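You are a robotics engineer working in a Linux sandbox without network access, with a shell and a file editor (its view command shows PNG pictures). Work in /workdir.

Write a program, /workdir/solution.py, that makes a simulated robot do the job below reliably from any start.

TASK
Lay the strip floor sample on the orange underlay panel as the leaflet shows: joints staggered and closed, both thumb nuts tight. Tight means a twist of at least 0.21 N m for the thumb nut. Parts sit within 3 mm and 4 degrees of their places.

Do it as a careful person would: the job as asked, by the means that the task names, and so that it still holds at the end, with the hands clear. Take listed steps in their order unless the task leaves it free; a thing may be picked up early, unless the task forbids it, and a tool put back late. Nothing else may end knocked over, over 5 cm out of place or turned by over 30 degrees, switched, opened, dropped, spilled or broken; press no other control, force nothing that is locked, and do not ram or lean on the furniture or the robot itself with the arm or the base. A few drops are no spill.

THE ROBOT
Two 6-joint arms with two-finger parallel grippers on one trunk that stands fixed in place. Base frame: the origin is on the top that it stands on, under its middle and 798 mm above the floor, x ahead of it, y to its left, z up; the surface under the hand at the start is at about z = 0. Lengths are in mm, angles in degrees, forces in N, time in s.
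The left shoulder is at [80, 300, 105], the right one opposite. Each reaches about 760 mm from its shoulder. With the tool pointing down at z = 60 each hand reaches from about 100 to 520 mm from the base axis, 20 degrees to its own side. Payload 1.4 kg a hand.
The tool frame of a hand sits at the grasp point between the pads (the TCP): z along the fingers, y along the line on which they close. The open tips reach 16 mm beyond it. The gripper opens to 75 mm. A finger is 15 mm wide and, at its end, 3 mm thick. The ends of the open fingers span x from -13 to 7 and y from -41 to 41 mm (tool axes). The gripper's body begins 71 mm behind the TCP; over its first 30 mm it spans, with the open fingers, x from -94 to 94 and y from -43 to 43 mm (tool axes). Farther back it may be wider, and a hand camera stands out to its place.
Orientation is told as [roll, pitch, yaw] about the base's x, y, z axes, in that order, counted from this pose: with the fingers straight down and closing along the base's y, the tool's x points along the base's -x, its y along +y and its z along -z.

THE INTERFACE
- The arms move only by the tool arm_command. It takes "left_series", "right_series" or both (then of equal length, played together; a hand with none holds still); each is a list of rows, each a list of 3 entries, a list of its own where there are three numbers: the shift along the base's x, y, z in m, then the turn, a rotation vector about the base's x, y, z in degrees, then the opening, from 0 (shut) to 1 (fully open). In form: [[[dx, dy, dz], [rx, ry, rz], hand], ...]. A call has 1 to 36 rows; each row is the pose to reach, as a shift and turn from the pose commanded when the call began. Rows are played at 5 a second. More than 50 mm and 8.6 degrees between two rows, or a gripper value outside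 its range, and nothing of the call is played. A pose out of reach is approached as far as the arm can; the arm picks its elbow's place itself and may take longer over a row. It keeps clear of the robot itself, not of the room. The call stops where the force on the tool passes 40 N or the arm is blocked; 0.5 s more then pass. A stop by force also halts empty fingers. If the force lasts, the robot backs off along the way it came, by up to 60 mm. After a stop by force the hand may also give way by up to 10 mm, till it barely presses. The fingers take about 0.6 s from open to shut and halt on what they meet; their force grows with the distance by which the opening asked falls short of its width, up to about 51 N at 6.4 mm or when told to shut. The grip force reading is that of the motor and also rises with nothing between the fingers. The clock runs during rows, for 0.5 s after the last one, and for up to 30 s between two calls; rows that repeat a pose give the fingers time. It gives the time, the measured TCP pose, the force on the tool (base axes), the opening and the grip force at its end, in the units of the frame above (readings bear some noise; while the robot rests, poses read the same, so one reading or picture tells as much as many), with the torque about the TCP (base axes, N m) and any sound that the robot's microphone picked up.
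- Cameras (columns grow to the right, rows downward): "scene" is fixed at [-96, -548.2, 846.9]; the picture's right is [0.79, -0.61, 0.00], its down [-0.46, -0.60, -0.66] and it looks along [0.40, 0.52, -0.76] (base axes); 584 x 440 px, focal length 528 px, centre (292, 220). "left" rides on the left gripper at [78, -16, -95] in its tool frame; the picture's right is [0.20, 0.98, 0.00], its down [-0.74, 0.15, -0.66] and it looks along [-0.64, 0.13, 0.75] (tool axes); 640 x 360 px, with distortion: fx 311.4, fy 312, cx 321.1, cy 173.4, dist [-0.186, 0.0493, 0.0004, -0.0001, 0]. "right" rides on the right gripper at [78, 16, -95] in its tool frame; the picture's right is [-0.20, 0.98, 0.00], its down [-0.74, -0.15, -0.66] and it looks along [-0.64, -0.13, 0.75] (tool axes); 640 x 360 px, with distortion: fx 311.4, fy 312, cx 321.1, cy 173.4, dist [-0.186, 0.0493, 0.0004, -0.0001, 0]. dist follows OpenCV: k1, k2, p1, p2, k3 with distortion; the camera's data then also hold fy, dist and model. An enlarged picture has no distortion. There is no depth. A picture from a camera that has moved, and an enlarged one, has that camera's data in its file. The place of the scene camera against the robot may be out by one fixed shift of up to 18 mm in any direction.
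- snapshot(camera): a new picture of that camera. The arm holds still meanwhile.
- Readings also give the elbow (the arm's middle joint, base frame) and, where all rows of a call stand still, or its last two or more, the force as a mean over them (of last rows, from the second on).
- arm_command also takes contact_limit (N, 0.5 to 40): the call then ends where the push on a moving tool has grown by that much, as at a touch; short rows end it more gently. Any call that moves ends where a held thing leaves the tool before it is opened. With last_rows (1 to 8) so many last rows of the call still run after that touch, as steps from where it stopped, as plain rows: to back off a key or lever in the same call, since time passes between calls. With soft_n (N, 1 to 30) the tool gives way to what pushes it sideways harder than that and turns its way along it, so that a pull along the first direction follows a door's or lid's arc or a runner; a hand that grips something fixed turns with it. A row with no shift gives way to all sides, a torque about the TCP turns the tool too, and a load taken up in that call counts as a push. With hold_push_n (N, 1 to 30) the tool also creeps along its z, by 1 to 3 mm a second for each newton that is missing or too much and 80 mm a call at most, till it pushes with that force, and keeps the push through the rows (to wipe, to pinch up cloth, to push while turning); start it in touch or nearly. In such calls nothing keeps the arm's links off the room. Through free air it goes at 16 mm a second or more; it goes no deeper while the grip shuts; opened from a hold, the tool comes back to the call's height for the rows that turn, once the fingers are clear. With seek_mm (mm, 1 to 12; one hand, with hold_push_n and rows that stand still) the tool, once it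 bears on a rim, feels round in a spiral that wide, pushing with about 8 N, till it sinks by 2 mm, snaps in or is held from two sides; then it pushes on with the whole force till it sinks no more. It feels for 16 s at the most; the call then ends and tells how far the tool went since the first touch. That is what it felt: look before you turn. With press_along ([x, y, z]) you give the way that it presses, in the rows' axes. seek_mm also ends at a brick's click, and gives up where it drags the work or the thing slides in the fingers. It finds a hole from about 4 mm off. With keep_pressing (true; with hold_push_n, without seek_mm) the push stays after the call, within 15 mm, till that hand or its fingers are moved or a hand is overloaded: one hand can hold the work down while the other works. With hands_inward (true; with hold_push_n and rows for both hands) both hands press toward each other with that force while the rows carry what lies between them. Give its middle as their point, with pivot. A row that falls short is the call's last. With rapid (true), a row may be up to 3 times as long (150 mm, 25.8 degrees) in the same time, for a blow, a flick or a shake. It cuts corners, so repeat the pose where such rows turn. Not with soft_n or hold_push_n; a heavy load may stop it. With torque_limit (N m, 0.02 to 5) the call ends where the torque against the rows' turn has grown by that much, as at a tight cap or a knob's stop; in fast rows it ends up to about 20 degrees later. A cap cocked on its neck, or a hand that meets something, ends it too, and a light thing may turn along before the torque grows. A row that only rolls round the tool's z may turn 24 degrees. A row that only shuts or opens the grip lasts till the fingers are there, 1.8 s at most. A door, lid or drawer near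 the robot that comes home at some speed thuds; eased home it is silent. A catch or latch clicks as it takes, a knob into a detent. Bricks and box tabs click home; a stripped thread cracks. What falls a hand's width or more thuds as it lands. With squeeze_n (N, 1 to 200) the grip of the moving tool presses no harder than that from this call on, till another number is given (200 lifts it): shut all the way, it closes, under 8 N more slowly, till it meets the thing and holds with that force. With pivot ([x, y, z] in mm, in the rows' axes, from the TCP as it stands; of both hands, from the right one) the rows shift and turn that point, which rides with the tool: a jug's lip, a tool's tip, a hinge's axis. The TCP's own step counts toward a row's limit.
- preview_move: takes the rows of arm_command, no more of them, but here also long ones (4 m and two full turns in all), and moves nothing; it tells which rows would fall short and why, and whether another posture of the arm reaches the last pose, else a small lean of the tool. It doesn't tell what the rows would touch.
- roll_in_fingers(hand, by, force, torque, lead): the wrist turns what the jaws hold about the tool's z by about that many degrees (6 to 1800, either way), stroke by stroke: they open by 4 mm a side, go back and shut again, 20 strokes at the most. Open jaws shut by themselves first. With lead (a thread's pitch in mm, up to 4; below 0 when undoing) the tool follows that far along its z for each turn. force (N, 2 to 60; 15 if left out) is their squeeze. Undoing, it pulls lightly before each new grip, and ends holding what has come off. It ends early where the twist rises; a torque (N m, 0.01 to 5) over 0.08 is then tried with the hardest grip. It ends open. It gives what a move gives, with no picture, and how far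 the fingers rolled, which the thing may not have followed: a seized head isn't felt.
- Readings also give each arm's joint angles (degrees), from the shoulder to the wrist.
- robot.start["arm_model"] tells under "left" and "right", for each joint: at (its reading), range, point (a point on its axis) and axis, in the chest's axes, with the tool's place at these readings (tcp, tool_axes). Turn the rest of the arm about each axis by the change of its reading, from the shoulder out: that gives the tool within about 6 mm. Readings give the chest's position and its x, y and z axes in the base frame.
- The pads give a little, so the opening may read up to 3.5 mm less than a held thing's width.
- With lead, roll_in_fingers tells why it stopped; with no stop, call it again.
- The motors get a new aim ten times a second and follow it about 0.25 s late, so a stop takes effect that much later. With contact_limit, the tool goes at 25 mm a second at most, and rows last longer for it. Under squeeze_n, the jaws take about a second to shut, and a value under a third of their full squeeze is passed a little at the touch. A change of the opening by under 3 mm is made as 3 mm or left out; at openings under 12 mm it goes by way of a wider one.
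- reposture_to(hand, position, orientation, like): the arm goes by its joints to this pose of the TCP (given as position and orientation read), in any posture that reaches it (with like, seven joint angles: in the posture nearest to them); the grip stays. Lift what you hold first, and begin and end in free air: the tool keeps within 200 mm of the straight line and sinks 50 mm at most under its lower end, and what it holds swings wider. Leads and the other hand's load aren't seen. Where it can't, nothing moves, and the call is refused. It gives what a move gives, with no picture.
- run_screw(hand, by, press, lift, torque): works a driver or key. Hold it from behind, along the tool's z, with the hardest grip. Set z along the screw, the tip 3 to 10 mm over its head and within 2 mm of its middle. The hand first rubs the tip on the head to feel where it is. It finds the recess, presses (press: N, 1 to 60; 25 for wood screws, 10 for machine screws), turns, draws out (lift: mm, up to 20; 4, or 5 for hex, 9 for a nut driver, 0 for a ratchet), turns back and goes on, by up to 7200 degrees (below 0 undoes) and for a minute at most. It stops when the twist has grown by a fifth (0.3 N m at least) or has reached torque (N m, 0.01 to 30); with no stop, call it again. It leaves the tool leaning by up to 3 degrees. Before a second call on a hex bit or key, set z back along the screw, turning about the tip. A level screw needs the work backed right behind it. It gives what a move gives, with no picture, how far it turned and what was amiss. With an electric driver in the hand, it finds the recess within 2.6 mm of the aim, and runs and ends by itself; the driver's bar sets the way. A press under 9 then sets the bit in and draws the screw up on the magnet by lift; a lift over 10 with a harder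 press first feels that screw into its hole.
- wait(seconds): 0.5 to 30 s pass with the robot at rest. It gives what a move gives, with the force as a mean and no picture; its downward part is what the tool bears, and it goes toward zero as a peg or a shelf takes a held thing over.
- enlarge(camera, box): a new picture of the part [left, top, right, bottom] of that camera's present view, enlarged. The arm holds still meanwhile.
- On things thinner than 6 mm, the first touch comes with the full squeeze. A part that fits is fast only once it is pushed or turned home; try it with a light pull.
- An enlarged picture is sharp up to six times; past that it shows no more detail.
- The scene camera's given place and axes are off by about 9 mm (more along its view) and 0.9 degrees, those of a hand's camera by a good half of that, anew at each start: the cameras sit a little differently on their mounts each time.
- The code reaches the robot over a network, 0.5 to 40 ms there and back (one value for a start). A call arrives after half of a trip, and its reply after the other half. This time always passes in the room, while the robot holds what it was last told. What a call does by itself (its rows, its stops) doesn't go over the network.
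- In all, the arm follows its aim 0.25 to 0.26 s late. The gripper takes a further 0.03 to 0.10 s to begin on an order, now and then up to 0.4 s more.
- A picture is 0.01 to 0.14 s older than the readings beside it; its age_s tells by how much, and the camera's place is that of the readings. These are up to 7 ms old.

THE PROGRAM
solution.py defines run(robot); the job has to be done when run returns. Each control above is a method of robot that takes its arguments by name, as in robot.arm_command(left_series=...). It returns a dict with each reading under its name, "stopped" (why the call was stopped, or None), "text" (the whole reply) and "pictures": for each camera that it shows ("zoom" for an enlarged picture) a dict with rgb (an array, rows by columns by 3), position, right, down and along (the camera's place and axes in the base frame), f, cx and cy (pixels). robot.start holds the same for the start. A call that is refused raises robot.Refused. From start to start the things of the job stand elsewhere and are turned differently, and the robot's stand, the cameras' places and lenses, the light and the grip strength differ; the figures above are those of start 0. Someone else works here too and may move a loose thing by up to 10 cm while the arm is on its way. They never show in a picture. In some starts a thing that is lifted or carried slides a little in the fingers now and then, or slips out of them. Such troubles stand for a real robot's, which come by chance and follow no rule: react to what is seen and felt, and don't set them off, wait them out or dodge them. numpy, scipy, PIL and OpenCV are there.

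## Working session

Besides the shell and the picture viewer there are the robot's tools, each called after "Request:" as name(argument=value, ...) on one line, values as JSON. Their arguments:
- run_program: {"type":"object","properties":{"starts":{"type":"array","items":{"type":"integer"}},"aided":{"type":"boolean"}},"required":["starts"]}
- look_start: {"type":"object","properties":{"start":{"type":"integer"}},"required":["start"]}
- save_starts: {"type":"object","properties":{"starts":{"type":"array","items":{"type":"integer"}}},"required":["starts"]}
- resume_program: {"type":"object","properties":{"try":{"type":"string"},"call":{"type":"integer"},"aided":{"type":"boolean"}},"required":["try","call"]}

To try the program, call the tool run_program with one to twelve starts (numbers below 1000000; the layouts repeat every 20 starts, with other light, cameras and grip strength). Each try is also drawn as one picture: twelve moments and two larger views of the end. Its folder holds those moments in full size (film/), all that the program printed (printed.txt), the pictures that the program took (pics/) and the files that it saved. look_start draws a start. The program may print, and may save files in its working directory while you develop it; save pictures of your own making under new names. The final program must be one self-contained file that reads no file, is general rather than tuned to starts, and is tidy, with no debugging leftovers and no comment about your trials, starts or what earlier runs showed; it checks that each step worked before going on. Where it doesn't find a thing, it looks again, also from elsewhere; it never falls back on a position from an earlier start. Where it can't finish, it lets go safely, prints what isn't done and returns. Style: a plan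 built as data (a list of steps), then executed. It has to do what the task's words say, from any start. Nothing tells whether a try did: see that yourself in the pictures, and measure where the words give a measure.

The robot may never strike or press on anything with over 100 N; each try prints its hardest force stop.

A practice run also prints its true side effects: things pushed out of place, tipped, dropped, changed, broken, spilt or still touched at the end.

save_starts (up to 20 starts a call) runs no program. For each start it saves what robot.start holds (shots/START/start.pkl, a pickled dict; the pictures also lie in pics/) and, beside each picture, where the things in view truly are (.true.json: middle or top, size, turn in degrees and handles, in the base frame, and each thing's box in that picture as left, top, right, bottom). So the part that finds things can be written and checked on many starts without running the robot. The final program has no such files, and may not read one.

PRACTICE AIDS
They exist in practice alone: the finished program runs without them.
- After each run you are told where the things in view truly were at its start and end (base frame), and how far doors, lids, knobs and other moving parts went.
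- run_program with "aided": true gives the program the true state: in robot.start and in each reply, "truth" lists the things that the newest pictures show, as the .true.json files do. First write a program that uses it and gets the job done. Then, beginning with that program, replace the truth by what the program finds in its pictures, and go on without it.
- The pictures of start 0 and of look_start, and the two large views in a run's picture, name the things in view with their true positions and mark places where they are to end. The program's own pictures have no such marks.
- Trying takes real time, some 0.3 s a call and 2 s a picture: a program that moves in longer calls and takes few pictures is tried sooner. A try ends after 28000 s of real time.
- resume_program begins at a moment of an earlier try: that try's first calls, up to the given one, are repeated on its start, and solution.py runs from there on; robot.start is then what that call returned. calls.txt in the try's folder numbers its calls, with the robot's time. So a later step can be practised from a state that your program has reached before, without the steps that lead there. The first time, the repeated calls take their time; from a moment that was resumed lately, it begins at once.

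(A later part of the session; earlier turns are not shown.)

```bash
cd /workdir && cat src/s7*.py src/s8*.py
```

```text
# ---------------------------------------------------------------- choosing grips

# A move takes a part with the tool at a pose in the part's frame, to its goal or to a new grip.
Move = collections.namedtuple("Move", "cost part arm grip width staged")


class Grips:
    """The ways to take a shape across its y axis: tool poses in its frame, with their costs.

    A rough grip meets the faces at a slant, and only serves to bring a part nearer.
    """

    def __init__(self, shape, width, offsets, depths, slant, pitches=range(-36, 37, 6), frame=np.eye(4)):
        turns = [0] if shape is NUT else (0, 180)
        turn, offset, depth, pitch, lean = grid(turns, offsets, depths, pitches, np.linspace(-slant, slant, 5)).T
        poses = spin(X, lean) @ spin(Z, turn) @ spin(Y, pitch) @ FINGERS_DOWN @ shift(-1, 0, -10)
        lowest = apply(poses, both_fingers(FINGER_ENDS, width + 10))[..., Z].min(-1)
        poses = frame @ shift(offset, 0, depth - lowest) @ poses
        cost = (2 * offset / shape.high[X]) ** 2 + (pitch / 25) ** 2 + np.abs(depth - depths[0]) / 5 + np.abs(lean) / 3
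        body = apply(poses, GRIPPER_BODY)
        clear = ~((body > shape.low - 6) & (body < shape.high + 6)).all(-1).any(-1)
        self.width, self.poses, self.cost, self.rough = width, poses[clear], cost[clear], lean[clear] != 0


GRIPS = {LONG: Grips(LONG, 50, range(-50, 51, 10), (2.5, 5.5), 10),
         SHORT: Grips(SHORT, 50, range(-30, 31, 10), (2.5, 5.5), 10),
         THRESHOLD: Grips(THRESHOLD, 49, range(-60, 61, 15), (5, 7.5), 6),
         SKIRTING: Grips(SKIRTING, 22, range(-75, 76, 15), (18, 9, 26), 14),
         NUT: Grips(NUT, 29.5, [0], (3.5, 6), 14, range(-66, 67, 6))}
OPEN_TO_TAKE, OPEN_TO_LEAVE, STRAIGHT_RISE, HELD_SLACK = 13.0, 4.0, 20.0, 3.0


def reach_cost(arm, tools, rise=STRAIGHT_RISE):
    """What it costs in joint leeway to be at each tool pose and a little above it."""
    leeway = np.minimum(arm.leeway(arm.joints(tools)), arm.leeway(arm.joints(shift(z=rise) @ tools)))
    return np.where(leeway > 1, 10 / np.maximum(leeway, 1), np.inf)


def room_cost(ground, tools, openings):
    """What it costs in clearance to have the hand at each tool pose, with each of the openings."""
    ends = apply(tools, np.concatenate([both_fingers(FINGER_ENDS, opening) for opening in openings]))
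    roots, body = apply(tools, both_fingers(FINGER_ROOTS, max(openings))), apply(tools, GRIPPER_BODY)
    bulk = np.minimum(ground.room(roots, 5) + 3, ground.room(body, 10))
    cost = 0.8 * (ground.room(ends, 3) < 1) + 0.5 * (ground.room(ends, 5) < 1) + 12 / np.maximum(bulk, 1)
    return np.where((ground.room(ends, 1) > 1.2) & (bulk > 6), cost, np.inf)


def turned_copies(shape, pose):
    """The poses that are all the same for the part."""
    return pose @ spin(Z, np.arange(0, 360, 15.0)) if shape is NUT else pose[None]


def hold_costs(arm, ground, tools, openings, rise=STRAIGHT_RISE):
    cost = reach_cost(arm, tools, rise)
    near = np.isfinite(cost)
    if near.any():
        cost[near] += room_cost(ground, tools[near], openings)
    return cost


def stroke_lengths(costs):
    """For each turned copy of a grip on a nut, how far the hand can turn clockwise from it."""
    going, lengths = np.isfinite(costs), np.zeros(costs.shape)
    for step in range(1, 16):
        going &= np.isfinite(np.roll(costs, step, 0))
        lengths += 15 * going
    return lengths


def staging_poses(ground, shape):
    """Level places where a part can be put down for a new grip."""
    x, y, yaw = grid(spaced(170, 500, 30), spaced(-480, 480, 30), range(0, 360, 30 if shape is NUT else 20)).T
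    reach = shape.high + (4, 4, 0)
    spots = apply(flat(x, y, 0, yaw), grid(spaced(-reach[X], reach[X], 15), spaced(-reach[Y], reach[Y], 15), [0]))
    floor = ground.heights(spots).min(-1)
    levels = np.array([0, BOARD_TOP, BOARD_TOP + UNDERLAY, BOARD_TOP + UNDERLAY + STRIP_HEIGHT])
    free = (ground.heights(spots, 10).max(-1) < floor + 1.5) & (np.abs(floor[:, None] - levels).min(-1) < 1.5)
    return flat(x, y, floor, yaw)[free]


class Planner:
    """Finds the cheapest way to bring a part to a goal: in one move, or by way of a new grip."""

    def __init__(self, cell, shape, goal, ground):
        self.cell, self.shape, self.grips = cell, shape, GRIPS[shape]
        self.goals, self.ground = turned_copies(shape, goal), ground
        self.laying = {arm: np.full(len(self.grips.cost), np.inf) for arm in cell.arms}
        for arm, costs in self.laying.items():
            costs[~self.grips.rough] = self.laying_costs(arm, self.grips.poses[~self.grips.rough]).min(0)

    def laying_costs(self, arm, grips):
        """The cost of each grip at each goal; a nut has to be turned from there as well."""
        tools = self.goals[:, None] @ grips
        if self.shape is not NUT:
            return hold_costs(arm, self.ground, tools, self.grips.width + np.array([0, OPEN_TO_LEAVE]))
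        costs = hold_costs(arm, self.ground, tools, self.grips.width + np.array([0, OPEN_TO_TAKE]), 10)
        lengths = stroke_lengths(np.where(costs < 4, costs, np.inf))
        return np.where(lengths >= 60, 600 / np.maximum(lengths, 1), np.inf)

    def held_costs(self, arm):
        """The costs of the goals for the part that the arm holds."""
        return self.laying_costs(arm, shift(z=HELD_SLACK) @ inv(arm.load.pose)[None])[:, 0]

    def taking(self, arm, part, ground):
        """The cost of each grip on the part where it lies, and each grip in the frame of its pose."""
        grips = turned_copies(self.shape, np.eye(4))[:, None] @ self.grips.poses
        costs = hold_costs(arm, ground, part.pose @ grips, self.grips.width + np.array([0, OPEN_TO_TAKE]))
        return costs.min(0) + self.grips.cost, grips[costs.argmin(0), np.arange(costs.shape[1])]

    def shortlist(self, costs):
        """The numbers of the cheapest grip and of a few others that differ from it."""
        costs, chosen = costs.copy(), []
        while len(chosen) < 5 and np.isfinite(costs).any():
            chosen.append(int(costs.argmin()))
            costs[norm(between(self.grips.poses[chosen[-1]], self.grips.poses)[:, 3:]) < 14] = np.inf
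        return chosen

    def stages(self, ground):
        """The places for a new grip, and what it costs to go on from each."""
        stages = staging_poses(ground, self.shape)
        onward = np.full(len(stages), 60.0)
        for arm, laying in self.laying.items():
            for number in self.shortlist(laying + self.grips.cost):
                tools = stages @ self.grips.poses[number]
                onward = np.minimum(onward, reach_cost(arm, tools, 35) + laying[number] + self.grips.cost[number])
        if self.shape is NUT:
            onward = np.full(len(stages), 3.0)
        return stages, onward + stages[:, Z, 3] / 30 + norm(stages[:, :2, 3] - self.cell.panel.centre[:2] * 0.85) / 250

    def best_stage(self, arm, grip, ground, stages, onward):
        """The cost of the best place to leave a part that is held so, and the part's pose there."""
        if self.shape is NUT:
            grip = spin(Z, -np.arctan2(-grip[X, Y], grip[Y, Y]) / RAD) @ grip
            pitch = np.arctan2(-grip[X, Z], -grip[Z, Z]) / RAD
            relief = np.clip(pitch, -30, 30) - pitch
            stages = stages @ shift(z=9 * abs(np.sin(relief * RAD))) @ spin(Y, relief)
            onward = onward + abs(relief) / 8
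        costs = reach_cost(arm, stages @ grip, 35) + onward
        near = np.argsort(costs)[:40]
        openings = self.grips.width + np.array([0, OPEN_TO_TAKE])
        costs = costs[near] + room_cost(ground, shift(z=HELD_SLACK) @ stages[near] @ grip, openings)
        return costs.min(), stages[near[costs.argmin()]] @ grip

    def best_move(self, parts):
        moves, options = [Move(np.inf, parts[0], None, None, 0, True)], []
        for part in parts:
            ground = self.cell.ground_without(part)
            for arm in self.cell.arms:
                costs, grips = self.taking(arm, part, ground)
                best = np.argmin(costs + self.laying[arm])
                moves.append(Move(costs[best] + self.laying[arm][best], part, arm, grips[best], self.grips.width, False))
                options += [(costs[number], part, arm, grips[number], ground) for number in self.shortlist(costs)]
        if min(move.cost for move in moves) > 11 and options:
            stages = self.stages(self.cell.ground_without(min(options, key=lambda option: option[0])[1]))
            for cost, part, arm, grip, ground in sorted(options, key=lambda option: option[0])[:10]:
                moves.append(Move(7 + cost + self.best_stage(arm, grip, ground, *stages)[0], part, arm, grip,
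                                  self.grips.width, True))
        return min(moves, key=lambda move: move.cost)


def pushing_poses(shape, side, along, depth):
    """Poses of the shut hand, in the part's frame, in which it just touches that side (-1 or 1) of it."""
    lean, pitch, turn = grid(range(-30, 31, 10), range(-30, 31, 10), range(0, 360, 15)).T
    poses = spin(X, lean) @ spin(Y, pitch) @ spin(Z, turn) @ FINGERS_DOWN
    points = apply(poses, both_fingers(finger_points(-8, 16, 1.5), 0))
    rise = depth - points[..., Z].min(-1)
    heights = points[..., Z] + rise[:, None]
    gaps = np.min([np.where((heights > box[:, Z].min()) & (heights < box[:, Z].max()),
                            side * points[..., Y] - (side * box[:, Y]).max(), np.inf) for box in shape.boxes], 0)
    touching = np.exp(gaps.min(-1, keepdims=True) - gaps)
    middle = (points[..., X] * touching).sum(-1) / touching.sum(-1)
    return shift(along - middle, -side * gaps.min(-1), rise) @ poses


def plan_push(cell, part, frame, side, stroke, depth, back_off):
    """The arm and the pose from which it pushes the part by a stroke, on that side of its frame."""
    ground, best = cell.ground_without(part), (np.inf, None, None)
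    for along in (0, -12, 12):
        touches = pushing_poses(part.shape, side, along, depth)
        starts, ends = (frame @ shift(y=side * y) @ touches for y in (back_off, -stroke))
        for arm in cell.arms:
            q = arm.joints(starts)
            cost = (reach_cost(arm, starts) + reach_cost(arm, ends) + np.abs(q - arm.q).max(1) / 30
                    + (1 + touches[:, Z, Z]) * 8 + 2 * cell.parked(arm) + abs(along) / 6)
            near = np.argsort(cost)[:60]
            cost = cost[near] + room_cost(ground, starts[near], [0]) + room_cost(ground, ends[near], [0])
            if cost.min() < best[0]:
                best = cost.min(), arm, touches[near[cost.argmin()]]
        if best[1]:
            return best[1:]
    raise Trouble("no way to push the %s" % part.shape.name)
# ---------------------------------------------------------------- handling parts

def outline_points(thing):
    low, high = thing.shape.low, thing.shape.high
    return apply(thing.pose, grid(spaced(low[X], high[X], 25), (low[Y], high[Y]), [high[Z]]))


def look_at(cell, arm, points, near, distance, unlike=()):
    arm.opening, arm.drift = FULL_OPENING, np.eye(4)
    q = cell.viewpoint(arm, points, near, distance, unlike)
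    if q is None:
        raise Trouble("the %s camera can't get a view" % arm.name)
    cell.travel(arm, q, rest=2)
    return cell.look(arm)


def register(cell, view, others=()):
    """Corrects the view's pose so that it has the panel in its known place; returns the correction.

    More than the arm can be out means that the panel itself has moved.
    """
    panel = sight_panel(cell, [view], cell.panel.pose, (1.5, 1.5, 0.8, 0.25, 0.25, 0.4), others)
    if panel.score < 0.74:
        wider = sight_panel(cell, [view], cell.panel.pose, (6, 6, 1, 0.3, 0.3, 2), others)
        panel = wider if wider.score > panel.score + 0.04 else panel
    change = untwist(inv(cell.panel.pose) @ panel.pose)
    moved = norm(change[:2]) + 2 * abs(change[5]) > 3.5
    dev.note('panel', cell, panel, [view], change)  #dev
    if panel.score < (0.7 if moved else 0.52):
        raise Trouble("the panel isn't where it was")
    if moved:
        cell.move_panel(panel.pose)
    correction = cell.panel.pose @ inv(panel.pose)
    view.pose = correction @ view.pose
    return correction


def inspect(cell, part, arm, near):
    """Fits a loose part anew to close views from two sides."""
    ground = Ground([cell.panel, cell.board] + cell.laid, bare=True)
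    others, views = [thing for thing in cell.things() if thing is not part], []
    for _ in range(2):
        views.append(look_at(cell, arm, outline_points(part), near, 140 + part.shape.radius * 0.8, views))
    found = max(look_again(part, ground, views, others), best_fit(part.shape, [part.pose], views, others), key=quality)
    dev.note('inspect', cell, found, views, untwist(inv(part.pose) @ found.pose))  #dev
    if quality(found) < 0.55:
        raise Trouble("the %s isn't where it was" % part.shape.name)
    part.pose = found.pose
    return views


def take(cell, move):
    """Takes the part with the planned grip and lifts it."""
    part, arm = move.part, move.arm
    arm.opening = move.width + OPEN_TO_TAKE
    cell.travel(arm, arm.raised(arm.joints(shift(z=STRAIGHT_RISE) @ part.pose @ move.grip), 14), rest=2)
    view = cell.look(arm)
    seen = fit(Thing(part.shape, part.pose), [view], level_spread(part.pose, 1.8, 0.6, 0.5, 0.8),
               [thing for thing in cell.things() if thing is not part])
    dev.note('last', cell, seen, [view], untwist(inv(part.pose) @ seen.pose))  #dev
    if seen.score < 0.5:
        raise Trouble("the %s isn't where it was" % part.shape.name)
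    goal = seen.pose @ move.grip
    arm.glide(shift(z=STRAIGHT_RISE - 1) @ goal)
    if norm(arm.settle(goal, 1.2)[:3]) > 3:
        raise Trouble("the fingers don't get down round the %s" % part.shape.name)
    arm.jaws(0)
    dev.say('width', arm.width, arm.reply[arm.name + '_finger_force'])  #dev
    if not -4.5 < arm.width - move.width < 4:
        raise Trouble("the %s isn't in the fingers" % part.shape.name)
    arm.load, arm.grip_width = Thing(part.shape, inv(arm.pose) @ seen.pose), move.width
    cell.parts.remove(part)
    arm.glide(shift(z=STRAIGHT_RISE) @ goal)


def measure_load(cell, arm, views):
    """Finds how the part sits in the fingers, and returns where it is."""
    shape, expected = arm.load.shape, arm.pose @ arm.load.pose

    def merit(thing):
        return thing.score if shape is NUT else min(thing.score, max(thing.ends) + 0.1)

    held = fit(Thing(shape, expected), views, (2, 1, 1.5, 1.5, 2, 1), cell.laid, 1.5)
    if merit(held) < 0.65:
        tries = [fit(Thing(shape, arm.pose @ spin(Y, turn) @ arm.load.pose), views, (7, 1, 4, 4, 4, 2), cell.laid, 2)
                 for turn in (0, -9, 9, -20, 20)]
        held = max([held] + tries, key=merit)
    dev.note('held', cell, held, views, untwist(inv(expected) @ held.pose))  #dev
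    if held.score < 0.45:
        raise Trouble("the %s can't be made out in the fingers" % shape.name)
    arm.load = Thing(shape, inv(arm.pose) @ held.pose)
    return held.pose


def sight_load(cell, arm):
    """Finds the held part and the panel in the same pictures; returns the part's pose on the panel."""
    views = [cell.look(eye, True) for eye in (arm, cell.watcher) if eye]
    corrections = [register(cell, view, [Thing(arm.load.shape, arm.pose @ arm.load.pose)]) for view in views]
    arm.drift = corrections[0] @ arm.drift
    return inv(cell.panel.pose) @ measure_load(cell, arm, views)


def let_go(cell, arm, extra=OPEN_TO_LEAVE):
    """Opens the fingers and lifts them off the part, which then counts as loose."""
    part, arm.load = Thing(arm.load.shape, arm.pose @ arm.load.pose), None
    cell.parts.append(part)
    arm.jaws(arm.grip_width + extra)
    rise = part.corners[:, Z].max() + 5 - apply(arm.pose, both_fingers(FINGER_ENDS, arm.width))[:, Z].min()
    arm.glide(shift(z=min(rise, STRAIGHT_RISE)) @ arm.pose)
    if rise > STRAIGHT_RISE:
        arm.lift(rise - STRAIGHT_RISE)
    return part


def put_down(cell, arm, planner):
    """Leaves the held part in a free, level place from which it can go on best."""
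    stages = planner.stages(cell.ground())
    for _ in range(3):
        cost, tool = planner.best_stage(arm, inv(arm.load.pose), cell.ground(), *stages)
        if not np.isfinite(cost):
            break
        cell.travel(arm, arm.joints(shift(z=33) @ tool), rest=2)
        before = arm.load.pose
        measure_load(cell, arm, [cell.look(arm, True)])
        if norm(untwist(inv(before) @ arm.load.pose)) < 5:
            arm.settle(shift(z=0.5) @ tool @ before @ inv(arm.load.pose), 1.5, 50)
            return let_go(cell, arm, 9)
    raise Trouble("no place to put the %s down" % arm.load.shape.name)


def push(cell, part, frame, side, stroke, depth, back_off):
    """Pushes a part along the y axis of a frame with the shut fingers, and lifts them again."""
    arm, touch = plan_push(cell, part, frame, side, stroke, depth, back_off)
    start, end = (frame @ shift(y=side * y) @ touch for y in (back_off, -stroke))
    arm.opening = 0
    cell.travel(arm, arm.joints(shift(z=STRAIGHT_RISE) @ start), rest=2)
    if norm(arm.settle(start, 1.2)[:3]) > 3:
        raise Trouble("the fingers don't get down beside the %s" % part.shape.name)
    arm.glide(end, 25, 0.8)
    arm.glide(shift(z=6) @ frame @ shift(y=side * (6 - stroke)) @ touch)
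    arm.lift(STRAIGHT_RISE)
    return arm


def draw_nearer(cell, part):
    """Draws a part that lies too far out toward the nearer arm."""
    frame = levelled(part.pose, BOARD_TOP)
    foot = min((arm.foot[:3, 3] for arm in cell.arms), key=lambda foot: norm(foot - part.centre))
    side = -np.sign(apply(inv(frame), foot)[Y])
    if part.shape is NUT or tilt_of(part.pose) > 45 or norm(foot - part.centre) < 400:
        raise Trouble("no grip reaches the %s" % part.shape.name)
    push(cell, part, frame, side, 45, 2.5, 12)
    cell.parts.remove(part)
    raise Trouble("the %s had to be drawn nearer" % part.shape.name)


def fetch(cell, shape, goal):
    """Gets a part of that shape into a hand, held so that it can be laid at the goal; returns the arm."""
    planner, inspected = Planner(cell, shape, goal, cell.ground()), None
    for _ in range(9):
        for arm in (arm for arm in cell.arms if arm.load):
            if arm.load.shape is shape and np.isfinite(planner.held_costs(arm).min()):
                return arm, planner
            put_down(cell, arm, planner)
        parts = [part for part in cell.parts if part.shape is shape]
        if not parts:
            raise Trouble("no %s is to be found" % shape.name)
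        move = planner.best_move([inspected] if inspected in parts else parts)
        dev.say('move', shape.name, move.arm and move.arm.name, round(move.cost, 1), move.staged, move.arm and untwist(move.grip @ inv(FINGERS_DOWN)))  #dev
        if move.arm is None and (inspected is None or len(parts) == 1):
            draw_nearer(cell, move.part)
        elif move.arm is None:
            inspected = None
        elif move.part is not inspected:
            inspect(cell, move.part, move.arm, move.arm.joints(move.part.pose @ move.grip))
            inspected = move.part
        else:
            take(cell, move)
            if move.staged:
                put_down(cell, move.arm, planner)
    raise Trouble("the %s can't be brought to its place" % shape.name)


def carry(cell, shape, place):
    """Brings a part over its place on the panel, and measures it there; returns the arm and the planner."""
    for _ in range(3):
        arm, planner = fetch(cell, shape, cell.panel.pose @ place)
        tool = planner.goals[planner.held_costs(arm).argmin()] @ inv(arm.load.pose)
        cell.travel(arm, arm.raised(arm.joints(shift(z=8) @ tool), 42), rest=2)
        sight_load(cell, arm)
        planner = Planner(cell, shape, cell.panel.pose @ place, cell.ground())
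        if np.isfinite(planner.held_costs(arm).min()):
            return arm, planner
    raise Trouble("the %s keeps shifting in the fingers" % shape.name)


def holding_at(cell, arm, pose):
    """The tool's pose that holds the part at a pose on the panel."""
    return cell.panel.pose @ pose @ inv(arm.load.pose)


def sight_laid(cell, arm, part, spread):
    """Looks at a part on the panel from above, and returns its pose there."""
    points = np.r_[outline_points(part), outline_points(part), outline_points(cell.panel)]
    view = look_at(cell, arm, points, arm.q, 250)
    register(cell, view)
    seen = fit(Thing(part.shape, part.pose), [view], spread, [thing for thing in cell.things() if thing is not part], 1.5)
    dev.note('laid', cell, seen, [view], untwist(inv(part.pose) @ seen.pose))  #dev
    if seen.score < 0.5:
        raise Trouble("the %s doesn't lie as it should" % part.shape.name)
    part.pose = seen.pose
    return inv(cell.panel.pose) @ seen.pose


def accept(cell, part):
    cell.parts.remove(part)
    cell.laid.append(part)
```

```bash
cd /workdir && cat src/s9*.py; cat dev/hooks.py; cat dev/dry.py
```

```text
# ---------------------------------------------------------------- the steps of the job

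SHORT_OF_HOME = 14.0


def set_strip_down(cell, shape, place):
    """Sets a strip down a little short of its place, and returns it and the arm."""
    start, inward = shift(y=-SHORT_OF_HOME) @ place, -np.sign(place[X, 3])
    arm, _ = carry(cell, shape, start)
    for _ in range(3):
        if len(cell.laid) % 2:
            # Between the heights of the rail and of the row's first strip, it moves that one up to its rail.
            end = (inv(cell.panel.pose) @ cell.laid[-1].pose)[X, 3] - inward * (cell.laid[-1].shape.high[X] + shape.high[X])
            outside, inside = min(inward * (end - place[X, 3]), 1) - 2.5, 1.2
        else:
            outside = inside = 1.5
        arm.glide(holding_at(cell, arm, shift(inward * outside, 0, STRAIGHT_RISE + 1) @ start))
        arm.settle(holding_at(cell, arm, shift(inward * outside, 0, 13) @ start), 0.8)
        if inside != outside:
            arm.glide(holding_at(cell, arm, shift(inward * inside, 0, 13) @ start), 20, 0.8)
        arm.glide(holding_at(cell, arm, shift(inward * inside) @ start), 30, 0.8)
        miss = untwist(inv(start) @ sight_load(cell, arm))
        dev.say('down at', miss)  #dev
        if miss[Z] + abs(miss[4]) * RAD * shape.high[X] < 3.5:
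            strip = let_go(cell, arm)
            strip.pose = cell.panel.pose @ start @ flat(miss[X], miss[Y], 0, miss[5])
            return strip, arm
        arm.glide(shift(z=STRAIGHT_RISE - miss[Z]) @ arm.pose)
        sight_load(cell, arm)
    raise Trouble("the %s doesn't go down between its neighbours" % shape.name)


def lying_near(cell, shape, place, bounds):
    """A loose part of that shape that lies at the place within bounds on its six freedoms, or None."""
    for part in cell.parts:
        if part.shape is shape and (np.abs(untwist(inv(cell.panel.pose @ place) @ part.pose)) < bounds).all():
            return part
    return None


def lay_strip(cell, shape, place):
    strip = lying_near(cell, shape, place, (6, 35, 2.5, 3, 3, 10))
    if not strip:
        strip, _ = set_strip_down(cell, shape, place)
    for beyond, allowed in ((3, 0.9), (4, 1.1), (5, 1.5), (6, 2)):
        offset = untwist(inv(cell.panel.pose @ place) @ strip.pose)
        frame = cell.panel.pose @ place @ shift(offset[X], offset[Y])
        arm = push(cell, strip, frame, -1, beyond - offset[Y], 6, 6)
        strip.pose = cell.panel.pose @ place @ shift(offset[X])
        miss = untwist(inv(place) @ sight_laid(cell, arm, strip, (1.5, 3, 0.15, 0.1, 0.1, 1)))
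        dev.say('laid at', miss)  #dev
        if abs(miss[Y] + 0.7) + abs(miss[5]) * RAD * shape.high[X] < allowed:
            strip.pose = cell.panel.pose @ place @ shift(miss[X])
            return accept(cell, strip)
    raise Trouble("the joint of the %s doesn't close" % shape.name)


def highest_end(offset, half_length):
    """How high the higher end of a part is over its place."""
    return offset[Z] + abs(offset[4]) * RAD * half_length


def thread_on_pins(cell, shape, place, pins, release):
    """Lowers a part over two pins of that height, lets go at the release height and returns it and the arm."""
    arm, _ = carry(cell, shape, shift(z=release) @ place)
    for along in (0, 0, 1.5, -1.5, 3, -3):
        arm.settle(holding_at(cell, arm, shift(z=pins + 5) @ place), 1)
        dev.say('over at', untwist(inv(place) @ sight_load(cell, arm)))  #dev
        dev.truth(cell, shape)  #dev
        arm.settle(holding_at(cell, arm, shift(along, 0, pins + 3) @ place), 0.4)
        arm.glide(holding_at(cell, arm, shift(along, 0, pins - 7) @ place), 12, 1)
        offset = untwist(inv(place) @ sight_load(cell, arm))
        dev.say('on pins at', offset)  #dev
        dev.truth(cell, shape)  #dev
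        if highest_end(offset, 85) < pins - 3:
            arm.glide(holding_at(cell, arm, shift(offset[X] / 2, offset[Y] / 2, release) @ place), 20, 1)
            dev.truth(cell, shape)  #dev
            part = let_go(cell, arm, 7)
            part.pose = cell.panel.pose @ place
            return part, arm
        arm.glide(shift(z=8) @ arm.pose)
    raise Trouble("the %s doesn't go onto its pins" % shape.name)


def lay_on_pins(cell, shape, place):
    pins, release = {SKIRTING: (DOWEL_TOP - WALL_TOP, -0.5), THRESHOLD: (STUD_TOP - UNDERLAY, 14)}[shape]
    part, arm = thread_on_pins(cell, shape, place, pins, release)
    offset = untwist(inv(place) @ sight_laid(cell, arm, part, (0.6, 0.6, 3, 1, 2, 0.3)))
    dev.say('laid at', offset)  #dev
    dev.truth(cell, shape)  #dev
    accept(cell, part)


THREAD_PITCH = 1.25


def turn_rows(arm, axis, grip, first, last, pitch=0.0):
    """Rows that turn a grip about the z axis of a pose, from one angle to another, along a thread."""
    angles = spaced(first, last, 8.2)
    return arm.joints(axis @ flat(0, 0, pitch * angles / 360, angles) @ grip)


def report(arm, tag):  #dev
    r = arm.reply  #dev
    dev.say(tag, r['stopped'], 'F', r[arm.name + '_wrist_force'], 'T', r[arm.name + '_torque'], 'w', arm.width, 'miss', between(arm.tool(arm.aim), arm.pose), 'z', arm.pose[2, 3].round(1), r['text'][:0], r.get('sound'))  #dev


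def start_nut(cell, place):
    """Sets a nut on its stud and gives it a first turn."""
    top = shift(*place[:2, 3], STUD_TOP)
    arm, planner = carry(cell, NUT, top)
    costs = planner.held_costs(arm)
    top, angle = inv(cell.panel.pose) @ planner.goals[costs.argmin()], 600 / costs.min()
    arm.settle(holding_at(cell, arm, shift(z=6) @ top), 1)
    dev.say('over at', untwist(inv(top) @ sight_load(cell, arm)), angle)  #dev
    dev.truth(cell, NUT)  #dev
    arm.settle(holding_at(cell, arm, shift(z=2) @ top), 0.4)
    arm.glide(holding_at(cell, arm, shift(z=-3.5) @ top), 10, 0.7)
    report(arm, 'pressed')  #dev
    dev.say('on stud at', untwist(inv(top) @ sight_load(cell, arm)))  #dev
    dev.truth(cell, NUT)  #dev
    axis = cell.panel.pose @ top
    arm.play(turn_rows(arm, axis, shift(z=-3) @ inv(arm.load.pose), 0, -angle, THREAD_PITCH), torque_limit=0.3)
    report(arm, 'first turn')  #dev
    dev.truth(cell, NUT)  #dev
    arm.glide(arm.pose)
    nut = let_go(cell, arm, 9)
    nut.pose = cell.panel.pose @ shift(z=-1.5) @ top
    return nut


def sight_nut(cell, arm, nut):
    """Finds the nut on its stud from close by; the arm's aim is corrected so that it is where it belongs."""
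    view = cell.look(arm)
    arm.drift = register(cell, view) @ arm.drift
    seen = fit(Thing(NUT, nut.pose), [view], (1.2, 1.2, 1.5, 0.3, 0.3, 0.1), cell.laid)
    offset = untwist(inv(nut.pose) @ seen.pose)
    dev.note('nut', cell, seen, [view], offset, (inv(cell.panel.pose) @ seen.pose)[2, 3].round(1))  #dev
    dev.truth(cell, NUT)  #dev
    if seen.score < 0.45:
        raise Trouble("the thumb nut isn't on its stud")
    nut.pose = nut.pose @ shift(z=offset[Z])
    arm.drift = shift(*(nut.pose - seen.pose)[:3, 3]) @ arm.drift


def screw_down(cell, nut, place):
    planner, grips = Planner(cell, NUT, cell.panel.pose @ shift(z=2) @ place, cell.ground_without(nut)), GRIPS[NUT]
    arm = min(cell.arms, key=lambda arm: (planner.laying[arm] + grips.cost).min() + cell.parked(arm))
    grip = grips.poses[(planner.laying[arm] + grips.cost).argmin()]
    costs = planner.laying_costs(arm, grip[None])[:, 0]
    angle = 600 / costs.min()
    grip = inv(cell.panel.pose @ shift(z=2) @ place) @ planner.goals[costs.argmin()] @ shift(z=1.5) @ grip
    nut.pose = cell.panel.pose @ shift(*place[:2, 3], nut.pose[Z, 3] - BOARD_TOP)
    dev.say('strokes', arm.name, angle, untwist(grip @ inv(FINGERS_DOWN)))  #dev
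    arm.opening = grips.width + 10
    cell.travel(arm, arm.joints(shift(z=16) @ nut.pose @ grip), rest=2)
    for stroke in range(40):
        if stroke % 2 == 0:
            sight_nut(cell, arm, nut)
        arm.glide(nut.pose @ grip, 50, 0.7)
        arm.jaws(0)
        stopped = arm.play(turn_rows(arm, nut.pose, grip, 0, -angle, THREAD_PITCH), torque_limit=0.3)
        report(arm, 'stroke %d' % stroke)  #dev
        turned = (60 - yaw_of(inv(nut.pose) @ arm.pose @ inv(grip))) % 360 - 60
        dev.say('turned', turned)  #dev
        if stopped:
            dev.checkpoint(cell, 'stop', nut=nut.pose, grip=grip, arm=arm.name)  #dev
            dev.say(arm.reply['text'])  #dev
        nut.pose = nut.pose @ shift(z=-THREAD_PITCH * turned / 360)
        arm.jaws(grips.width + 10)
        if stopped and turned < 25:
            break
        arm.play(turn_rows(arm, nut.pose, grip, -turned, 0))
    sight_nut(cell, arm, nut)
    arm.lift(25)


def fit_nut(cell, shape, place):
    nut = lying_near(cell, shape, place, (4, 4, 13, 12, 12, 181)) or start_nut(cell, place)
    screw_down(cell, nut, place)
    accept(cell, nut)


def recover(cell):
    """Lifts the hands clear after a mishap and looks at everything anew."""
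    cell.watcher, cell.sure = None, False
    for arm in cell.arms:
        if not cell.parked(arm):
            if not arm.load and 8 < arm.width < FULL_OPENING - 4:
                arm.jaws(arm.width + OPEN_TO_LEAVE)
            arm.lift(25)
    take_stock(cell)


Step = collections.namedtuple("Step", "name action shape place")


def make_plan():
    plan = []
    for row, (left, right) in enumerate([(LONG, SHORT), (SHORT, LONG)] * 2):
        y = WALL_Y - 25 - ROW_PITCH * row
        plan += [Step("row %d, left strip" % (row + 1), lay_strip, left, shift(left.high[X] - 120, y, UNDERLAY)),
                 Step("row %d, right strip" % (row + 1), lay_strip, right, shift(120 - right.high[X], y, UNDERLAY))]
    return plan + [
        Step("skirting", lay_on_pins, SKIRTING, shift(0, DOWEL_Y - 3, WALL_TOP)),
        Step("threshold bar", lay_on_pins, THRESHOLD, shift(0, STUD_Y, UNDERLAY)),
        Step("left thumb nut", fit_nut, NUT, shift(-STUD_X, STUD_Y, UNDERLAY + STRIP_HEIGHT)),
        Step("right thumb nut", fit_nut, NUT, shift(STUD_X, STUD_Y, UNDERLAY + STRIP_HEIGHT))]


def carry_out(cell, step):
    for tries_left in range(5, -1, -1):
        try:
            return step.action(cell, step.shape, step.place)
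        except Trouble as trouble:
            print("%s: %s" % (step.name, trouble))
            dev.say('TROUBLE', step.name, trouble)  #dev
            if not tries_left:
                raise
        recover(cell)


def run(robot):
    robot = dev.Proxy(robot)  #dev
    cell, plan = Cell(robot), make_plan()
    try:
        survey(cell)
        dev.trim(plan)  #dev
        while plan:
            dev.checkpoint(cell, plan[0].name, left=len(plan))  #dev
            dev.say('STEP', plan[0].name)  #dev
            carry_out(cell, plan[0])
            del plan[0]
    except (Trouble, robot.Refused) as trouble:
        print("Stopped: %s. Not done: %s." % (trouble, "; ".join(step.name for step in plan)))
    dev.finish(cell)  #dev
import pickle,time,os,numpy as np,cv2
np.set_printoptions(precision=2,suppress=True,linewidth=200)
G={};MOT=[];LOG=[];N=[0];T0=time.process_time()
def attach(g):
    G['g']=g;survey=g['survey']
    g['survey']=lambda cell: resume(cell) or survey(cell)
class Proxy:
    def __init__(s,robot): s.r=robot;s.start=robot.start;s.n=0;s.last=robot.start;s.clock=robot.start.get('clock',0);s.truth=robot.start.get('truth');ROBOT[0]=s
    def __getattr__(s,name):
        f=getattr(s.r,name)
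        if not callable(f) or name=='Refused': return f
        def call(**k):
            s.n+=1;s.last=f(**k);s.clock=s.last.get('clock',s.clock)
            if s.last.get('pictures'): s.truth=s.last.get('truth')
            return s.last
        return call
def pack(t): return t and (t.shape.name,t.pose)
def checkpoint(cell,tag,**more):
    r=ROBOT[0]
    if 'clock' not in r.last: r.wait(seconds=0.5)
    more.setdefault('left',G.get('left'));G['left']=more['left']
    save(f'ck_{r.n:04d}.pkl',dict(more,n=r.n,clock=r.clock,pictures=r.start['pictures'],fix=[pack(t) for t in (cell.panel,cell.board,cell.leaflet)],parts=[pack(t) for t in cell.parts],laid=[pack(t) for t in cell.laid],
        arms=[dict(errors=a.errors,drift=a.drift,aim=a.aim,opening=a.opening,grip_width=a.grip_width,load=pack(a.load),calibrated=a.calibrated) for a in cell.arms]))
    say('CHECKPOINT call',r.n,tag,'t',r.clock)
def resume(cell):
    import glob,re
    r=ROBOT[0];g=G['g']
    if r.start['clock']<5: return False
    n=re.search(r'start(\d+)',os.getcwd()).group(1)
    C=[pickle.load(open(f,'rb')) for f in sorted(glob.glob(f'/workdir/runs/*_start{n}*/ck_*.pkl'))]
    c=min(C[::-1],key=lambda c:round(abs(c['clock']-r.start['clock']),1));G['ck']=c
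    say('RESUME',c['n'],c['clock'],r.start['clock'])
    S={s.name:s for s in (g['PANEL'],g['BOARD'],g['LEAFLET'],*g['STOCK'])};un=lambda t: t and g['Thing'](S[t[0]],t[1])
    r.start=dict(r.start,pictures=c['pictures']);r.n=c['n']
    cell.panel,cell.board,cell.leaflet=map(un,c['fix']);cell.parts=list(map(un,c['parts']));cell.laid=list(map(un,c['laid']));cell.sure=True
    for a,d in zip(cell.arms,c['arms']): a.__dict__.update(d);a.load=un(d['load'])
    return True
def trim(plan):
    if 'ck' in G: del plan[:len(plan)-G['ck']['left']]
    if G.get('plan'): plan[:]=G['plan'](plan)
def motion(arm,batch,options):
    r=arm.reply
    MOT.append(dict(arm=arm.name,rows=batch,q=arm.q,force=r.get(arm.name+'_wrist_force'),torque=r.get(arm.name+'_torque'),opt=options,stopped=r['stopped'],clock=r['clock'],load=arm.load is not None,width=arm.width))
    if r['stopped']: say('   STOP',arm.name,r['clock'],r['stopped'])
def say(*a):
    with open('log.txt','a') as f: print(*a,file=f)
def cpu(): return round(time.process_time()-T0,1)
def save(name,obj): pickle.dump(obj,open(name,'wb'))
def draw(view,things,scale=1,cover=True,colour=(0,255,0),others=()):
    g=G['g'];im=cv2.resize(view.rgb[:,:,::-1],None,fx=scale,fy=scale,interpolation=cv2.INTER_CUBIC)
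    if cover:
        c,_=cv2.findContours(cv2.resize(view.covered,None,fx=scale,fy=scale,interpolation=cv2.INTER_NEAREST),cv2.RETR_LIST,cv2.CHAIN_APPROX_SIMPLE);cv2.drawContours(im,c,-1,(255,255,0),1)
    for t in things:
        i,_=g['visible_edges'](t,view,[o for o in list(things)+list(others) if o is not t])
        if not len(i): continue
        sh=t.shape;A,B=[view.pixels(g['apply'](t.pose,sh.points[i]+sh.steps[i]*f)) for f in(-.25,.25)]
        for a,b in zip(A,B): cv2.line(im,tuple((((a+.5)*scale-.5)*16).astype(int)),tuple((((b+.5)*scale-.5)*16).astype(int)),colour,1,cv2.LINE_AA,4)
    return im
ROBOT=[None]
def note(tag,cell,thing,views,*more):
    N[0]+=1
    say(f'[{N[0]}] {tag} {thing.shape.name} s{thing.score:.2f} e{np.round(getattr(thing,"ends",0),2)} n{getattr(thing,"seen",0)}',*more,'t',max(a.reply['clock'] for a in cell.arms))
    cv2.imwrite(f'n{N[0]:03d}_{tag}.jpg',draw(views[-1],[thing],1.5,others=[t for t in cell.things() if t.shape is not thing.shape]),[1,85])

NAMES={'long strip':'long floor strip','short strip':'short floor strip','skirting':'skirting board'}
def truth(cell,shape=None):
    g=G['g'];r=ROBOT[0]
    if r is None or 'truth' not in r.r.start: return
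    if shape is None: r.snapshot(camera='scene')
    T=r.last.get('truth') or r.truth
    if not T: return
    T=T['things'] if isinstance(T,dict) else T
    p=[t for t in T if t['name']=='underlay panel']
    if not p: return
    P=g['inv'](g['flat'](*p[0]['centre'][:2],9,p[0]['yaw']))
    for t in T:
        c=g['apply'](P,t['centre'])
        if abs(c[:2]).max()<130 and t['name'] not in('underlay panel','blue work board') and (shape is None or t['name']==NAMES.get(shape.name,shape.name)):
            say('TRUE',t['name'],c.round(1),t['yaw']-p[0]['yaw'],t['tilt'],{k:v for k,v in t.items() if k not in('name','centre','size','yaw','tilt','box','foot_top_z')} or '','panel',p[0]['centre'][:2],p[0]['yaw'])
def finish(cell):
    save('mot.pkl',MOT);print('cpu',cpu())
    for a in cell.arms:
        if not a.load: cell.park(a)
    truth(cell)
# dry run of the plan: perfect kinematics, stubbed vision
import sys,os,time,traceback
os.makedirs('/tmp/dry',exist_ok=True)
from data import *
import sol
os.chdir('/tmp/dry')
from fake import Fake
class Dry(Fake):
    class Refused(Exception): pass
    def __init__(s,cell):
        s.start=cell.robot.start;s.r=dict(s.start);s.t=100;s.cell=cell;s.n=0;s.pics=0;s.turn=0;s.prev=None
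        s.M={a.name:a.read_pose(cell.parking(a)) for a in cell.arms}
        for a in cell.arms: a.robot=s;a.aim=cell.parking(a);a.take_note(s.rep());a.calibrated=True
        cell.robot=s
    def arm_command(s,**k):
        s.n+=1;stopped=None
        for a in s.cell.arms:
            R=k.get(a.name+'_series')
            if not R: continue
            assert 1<=len(R)<=36 and all(0<=r[2]<=1 for r in R)
            P=[s.M[a.name]]+[stepped(s.M[a.name],np.r_[np.array(r[0])*1000,r[1]]) for r in R]
            d=between(np.array(P[:-1]),np.array(P[1:]));f=3 if k.get('rapid') else 1
            assert norm(d[:,:3]).max()<50*f and norm(d[:,3:]).max()<8.6*f,d
            if 'torque_limit' in k:
                i=int((s.turn+np.cumsum(-d[:,5])<2800).sum());s.turn+=-d[:i,5].sum()
                if i<len(R): stopped='torque';P=P[:i+1]
            s.M[a.name]=P[-1];s.t+=len(R)*.2+.5
            w=R[-1][2]*75;T=a.tool(a.read_joints(P[-1]))
            if a.load: w=max(w,a.grip_width-.8)
            else:
                for p in s.cell.parts:
                    l=apply(inv(p.pose)@T,(0,0,12))
                    if (l>p.shape.low-3).all() and (l<p.shape.high+3).all() and s.r[a.name+'_width']>15:
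                        w=max(w,28.7 if p.shape is NUT else np.abs((inv(p.pose)@T)[:3,1]).round()@(p.shape.high-p.shape.low)-.8)
                o=s.cell.other(a)
                if o.load and norm(o.pose[:3,3]-T[:3,3])<200: w=max(w,21)
            s.r[a.name+'_width']=w
        if len(s.cell.laid)!=s.prev: s.prev=len(s.cell.laid);s.turn=0
        return dict(s.rep(),stopped=stopped)
    def snapshot(s,camera): s.pics+=1;return s.start
def fit(thing,views,spread,others=(),effort=1):
    thing.score,thing.ends,thing.seen=.9,[.9,.9],100
    if thing.shape is NUT and rb.turn>2600 and (inv(c.panel.pose)@thing.pose)[2,3]>38: thing.pose=shift(z=40.2-(inv(c.panel.pose)@thing.pose)[2,3])@thing.pose
    return thing
sol.fit=fit;sol.look_again=lambda thing,*a: fit(Thing(thing.shape,thing.pose),0,0)
def stock(cell,views=()): cell.sure=True
sol.take_stock=stock
V='-v' in sys.argv
def say(*a):
    if V or a[0] in('TROUBLE',) or (a[0]=='move' and a[4]) or a[0]=='strokes': print('  ',*a[:3 if a[0]=='strokes' else 5 if a[0]=='move' and not V else 99])
dev.say=say;dev.note=dev.truth=dev.checkpoint=dev.motion=lambda *a,**k:0
skip=[int(a[2:]) for a in sys.argv if a.startswith('-s')]
for n in [int(a) for a in sys.argv[1:] if a.isdigit()]:
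    c=cached(n);c.sure=True;rb=Dry(c);t=time.time();print('layout',n)
    for i,step in enumerate(make_plan()):
        if skip and i<skip[0]:
            p=[p for p in c.parts if p.shape is step.shape][0];p.pose=c.panel.pose@step.place;accept(c,p);continue
        try: step.action(c,step.shape,step.place)
        except Trouble as e:
            print('   FAIL',step.name,e)
            if V: traceback.print_exc()
            held=[a for a in c.arms if a.load]
            for a in held: c.parts.append(a.load);a.load=None
            P=[p for p in c.parts if p.shape is step.shape]
            if P: p=P[-1];p.pose=c.panel.pose@step.place;accept(c,p)
    print('   calls',rb.n,'pics',rb.pics,'t',round(rb.t),'cpu',round(time.time()-t))
```

```bash
cd /workdir && cat dev/q4.py dev/x_prev.py dev/rc.py dev/data.py dev/cache.py dev/lg; ls runs
```

```text
from data import *
import collections
O=pickle.load(open(sorted(glob.glob('/workdir/runs/*_start0/prev.pkl'))[-1],'rb'))
C=collections.Counter(re.sub(r'-?[\d.]+','#',t)[:330] for q,b,t in O)
for t,n in C.most_common(6): print(n,t)
def run(robot):
    cell=Cell(robot)
    for arm in cell.arms:
        arm.aim = arm.q
        arm.follow(np.linspace(arm.q, np.r_[arm.q[0], cell.HIGH_POSTURE, arm.q[4:]], 20))
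        arm.anchor(cell.parking(arm))
    a,b=cell.arms;R=np.random.default_rng(1);out=[]
    def prev(q):
        hi=np.r_[q[0],cell.HIGH_POSTURE,q[4:]]
        path=np.r_[np.linspace(a.aim,hi,5)[1:],np.linspace(hi,q,4)[1:]]
        st=between(a.read_pose(a.aim),a.read_pose(path))
        try: t=robot.preview_move(left_series=[[(s[:3]/1000).tolist(),s[3:].tolist(),1] for s in st])['text']
        except robot.Refused as e: t='REFUSED '+str(e)
        out.append((q,b.q,t))
    while len(out)<160:
        T=flat(R.uniform(90,280),R.uniform(-380,300),R.uniform(25,110),R.uniform(-180,180))@spin(Y,R.uniform(-30,30))@FINGERS_DOWN
        q=a.read_joints(T)
        if a.leeway(q)>4: prev(q)
    dev.save('prev.pkl',out);q=b.read_joints(flat(340,-60,110,90)@FINGERS_DOWN);print(q)
    b.follow(np.linspace(b.aim,np.r_[q[0],cell.HIGH_POSTURE,q[4:]],30));b.follow(np.linspace(b.aim,q,30));print(b.q)
    while len(out)<300:
        T=flat(R.uniform(260,440),R.uniform(-40,200),R.uniform(90,160),R.uniform(-180,180))@spin(Y,R.uniform(-80,80))@spin(X,R.uniform(-60,60))@FINGERS_DOWN
        q=a.read_joints(T)
        if a.leeway(q)>4 and -70<cell.gap(a,q)<40: prev(q)
    dev.save('prev.pkl',out)
from data import *
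def cell_at(f):
    c_=pickle.load(open(f,'rb'));d=pickle.load(open('/workdir/dev/cell0.pkl','rb'))
    class R: start=dict(d['start'],pictures=c_['pictures'])
    c=Cell(R);S={s.name:s for s in (PANEL,BOARD,LEAFLET,*STOCK)};un=lambda t: t and Thing(S[t[0]],t[1])
    c.panel,c.board,c.leaflet=map(un,c_['fix']);c.parts=list(map(un,c_['parts']));c.laid=list(map(un,c_['laid']));c.sure=True
    for a,d in zip(c.arms,c_['arms']): a.__dict__.update(d);a.load=un(d['load']);a.q=a.aim
    return c,c_
import pickle,glob,json,numpy as np,sol,re
from sol import *
from mont import mont
def load(run):
    if isinstance(run,int): run=sorted(glob.glob(f'/workdir/runs/*_start{run}/survey.pkl'))[-1]
    d=pickle.load(open(run,'rb'))
    class R: start=d['start']
    c=Cell(R);c.panel=Thing(PANEL,d['panel'])
    for a,e in zip(c.arms,d['errors']): a.errors=e
    V=[]
    for v in d['views']:
        a=c.arms[v['arm']=='right'];w=View(v['pic'],a.camera(v['q']));w.arm,w.q=a,v['q'];w.cover(a.blinds(),2);V.append(w)
    return c,V,d
AB={'long floor strip':LONG,'short floor strip':SHORT,'skirting board':SKIRTING,'threshold bar':THRESHOLD,'thumb nut':NUT,'blue work board':BOARD,'strip floor leaflet':LEAFLET}
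def truth(n,panel):
    T={}
    for c in ['scene','left','right']:
        for t in json.load(open(f'/workdir/shots/{n%20}/pics/000_{c}.true.json'))['things']: T[t['name'],tuple(t['centre'])]=t
    p=[t for t in T.values() if t['name']=='underlay panel'][0]
    G=levelled(panel,0)@inv(flat(p['centre'][0],p['centre'][1],0,p['yaw']))
    return [(AB[t['name']],apply(G,t['centre']),t['yaw']+yaw_of(G),t['tilt']) for t in T.values() if t['name'] in AB]
def crops(things,views,n=4,size=200,scale=2,others=()):
    ims=[]
    for v in best_views(things[0],views,n):
        px=v.pixels(things[0].corners);cx=(px.min(0)+px.max(0))/2;r=max((px.max(0)-px.min(0)).max()/2+10,30);s=size*scale/2/r
        im=dev.draw(v,things,s,others=others)
        M=np.float32([[1,0,size*scale/2-cx[0]*s],[0,1,size*scale/2-cx[1]*s]]);ims.append(cv2.warpAffine(im,M,(size*scale,)*2))
    return ims+[np.zeros((size*scale,size*scale,3),np.uint8)]*(n-len(ims))
def cached(n):
    d=pickle.load(open(f'/workdir/dev/cell{n%20}.pkl','rb'))
    class R: start=d['start']
    c=Cell(R);S={s.name:s for s in (PANEL,BOARD,LEAFLET,*STOCK)};T=[Thing(S[a],p) for a,p in d['things']]
    c.panel,c.board,c.leaflet=T[:3];c.parts=T[3:]
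    for a,e in zip(c.arms,d['errors']): a.errors=e
    return c
from data import *
import sys
dev.say=lambda *a: 0
for n in map(int,sys.argv[1:]):
    c,V,d=load(n);c.board=find_board(c,V);c.leaflet=find_leaflet(c,V);m=c.board.centre
    F=Search(c,V,m-(330,620,0),m+(380,620,0),False).find(STOCK)
    pickle.dump(dict(start={k:v for k,v in d['start'].items()},errors=d['errors'],things=[(t.shape.name,t.pose) for t in c.fixtures()+F]),open(f'/workdir/dev/cell{n%20}.pkl','wb'))
    print(n,len(F),end='; ')
#!/bin/bash
# lg run [pattern to drop]
d=$(ls -d /workdir/runs/*_start$1 | tail -1); grep -v -E "^(learn|spot|misses|leaflet|board|stock| +-?[0-9]|${2:-zzz})" $d/log.txt | sed -E 's/ +/ /g; s/\[ /[/g' | cut -c1-170
002_start0
003_start0
004_start0
005_start0
006_start0
006_start14
007_start0
008_start14
009_start100
009_start103
009_start112
009_start113
010_start101
010_start102
010_start104
010_start105
010_start106
010_start107
010_start108
010_start109
010_start110
010_start111
010_start114
010_start115
011_start100
012_start100
013_start100
013_start114
015_start120
015_start122
015_start123
015_start125
016_start0
017_start0
```

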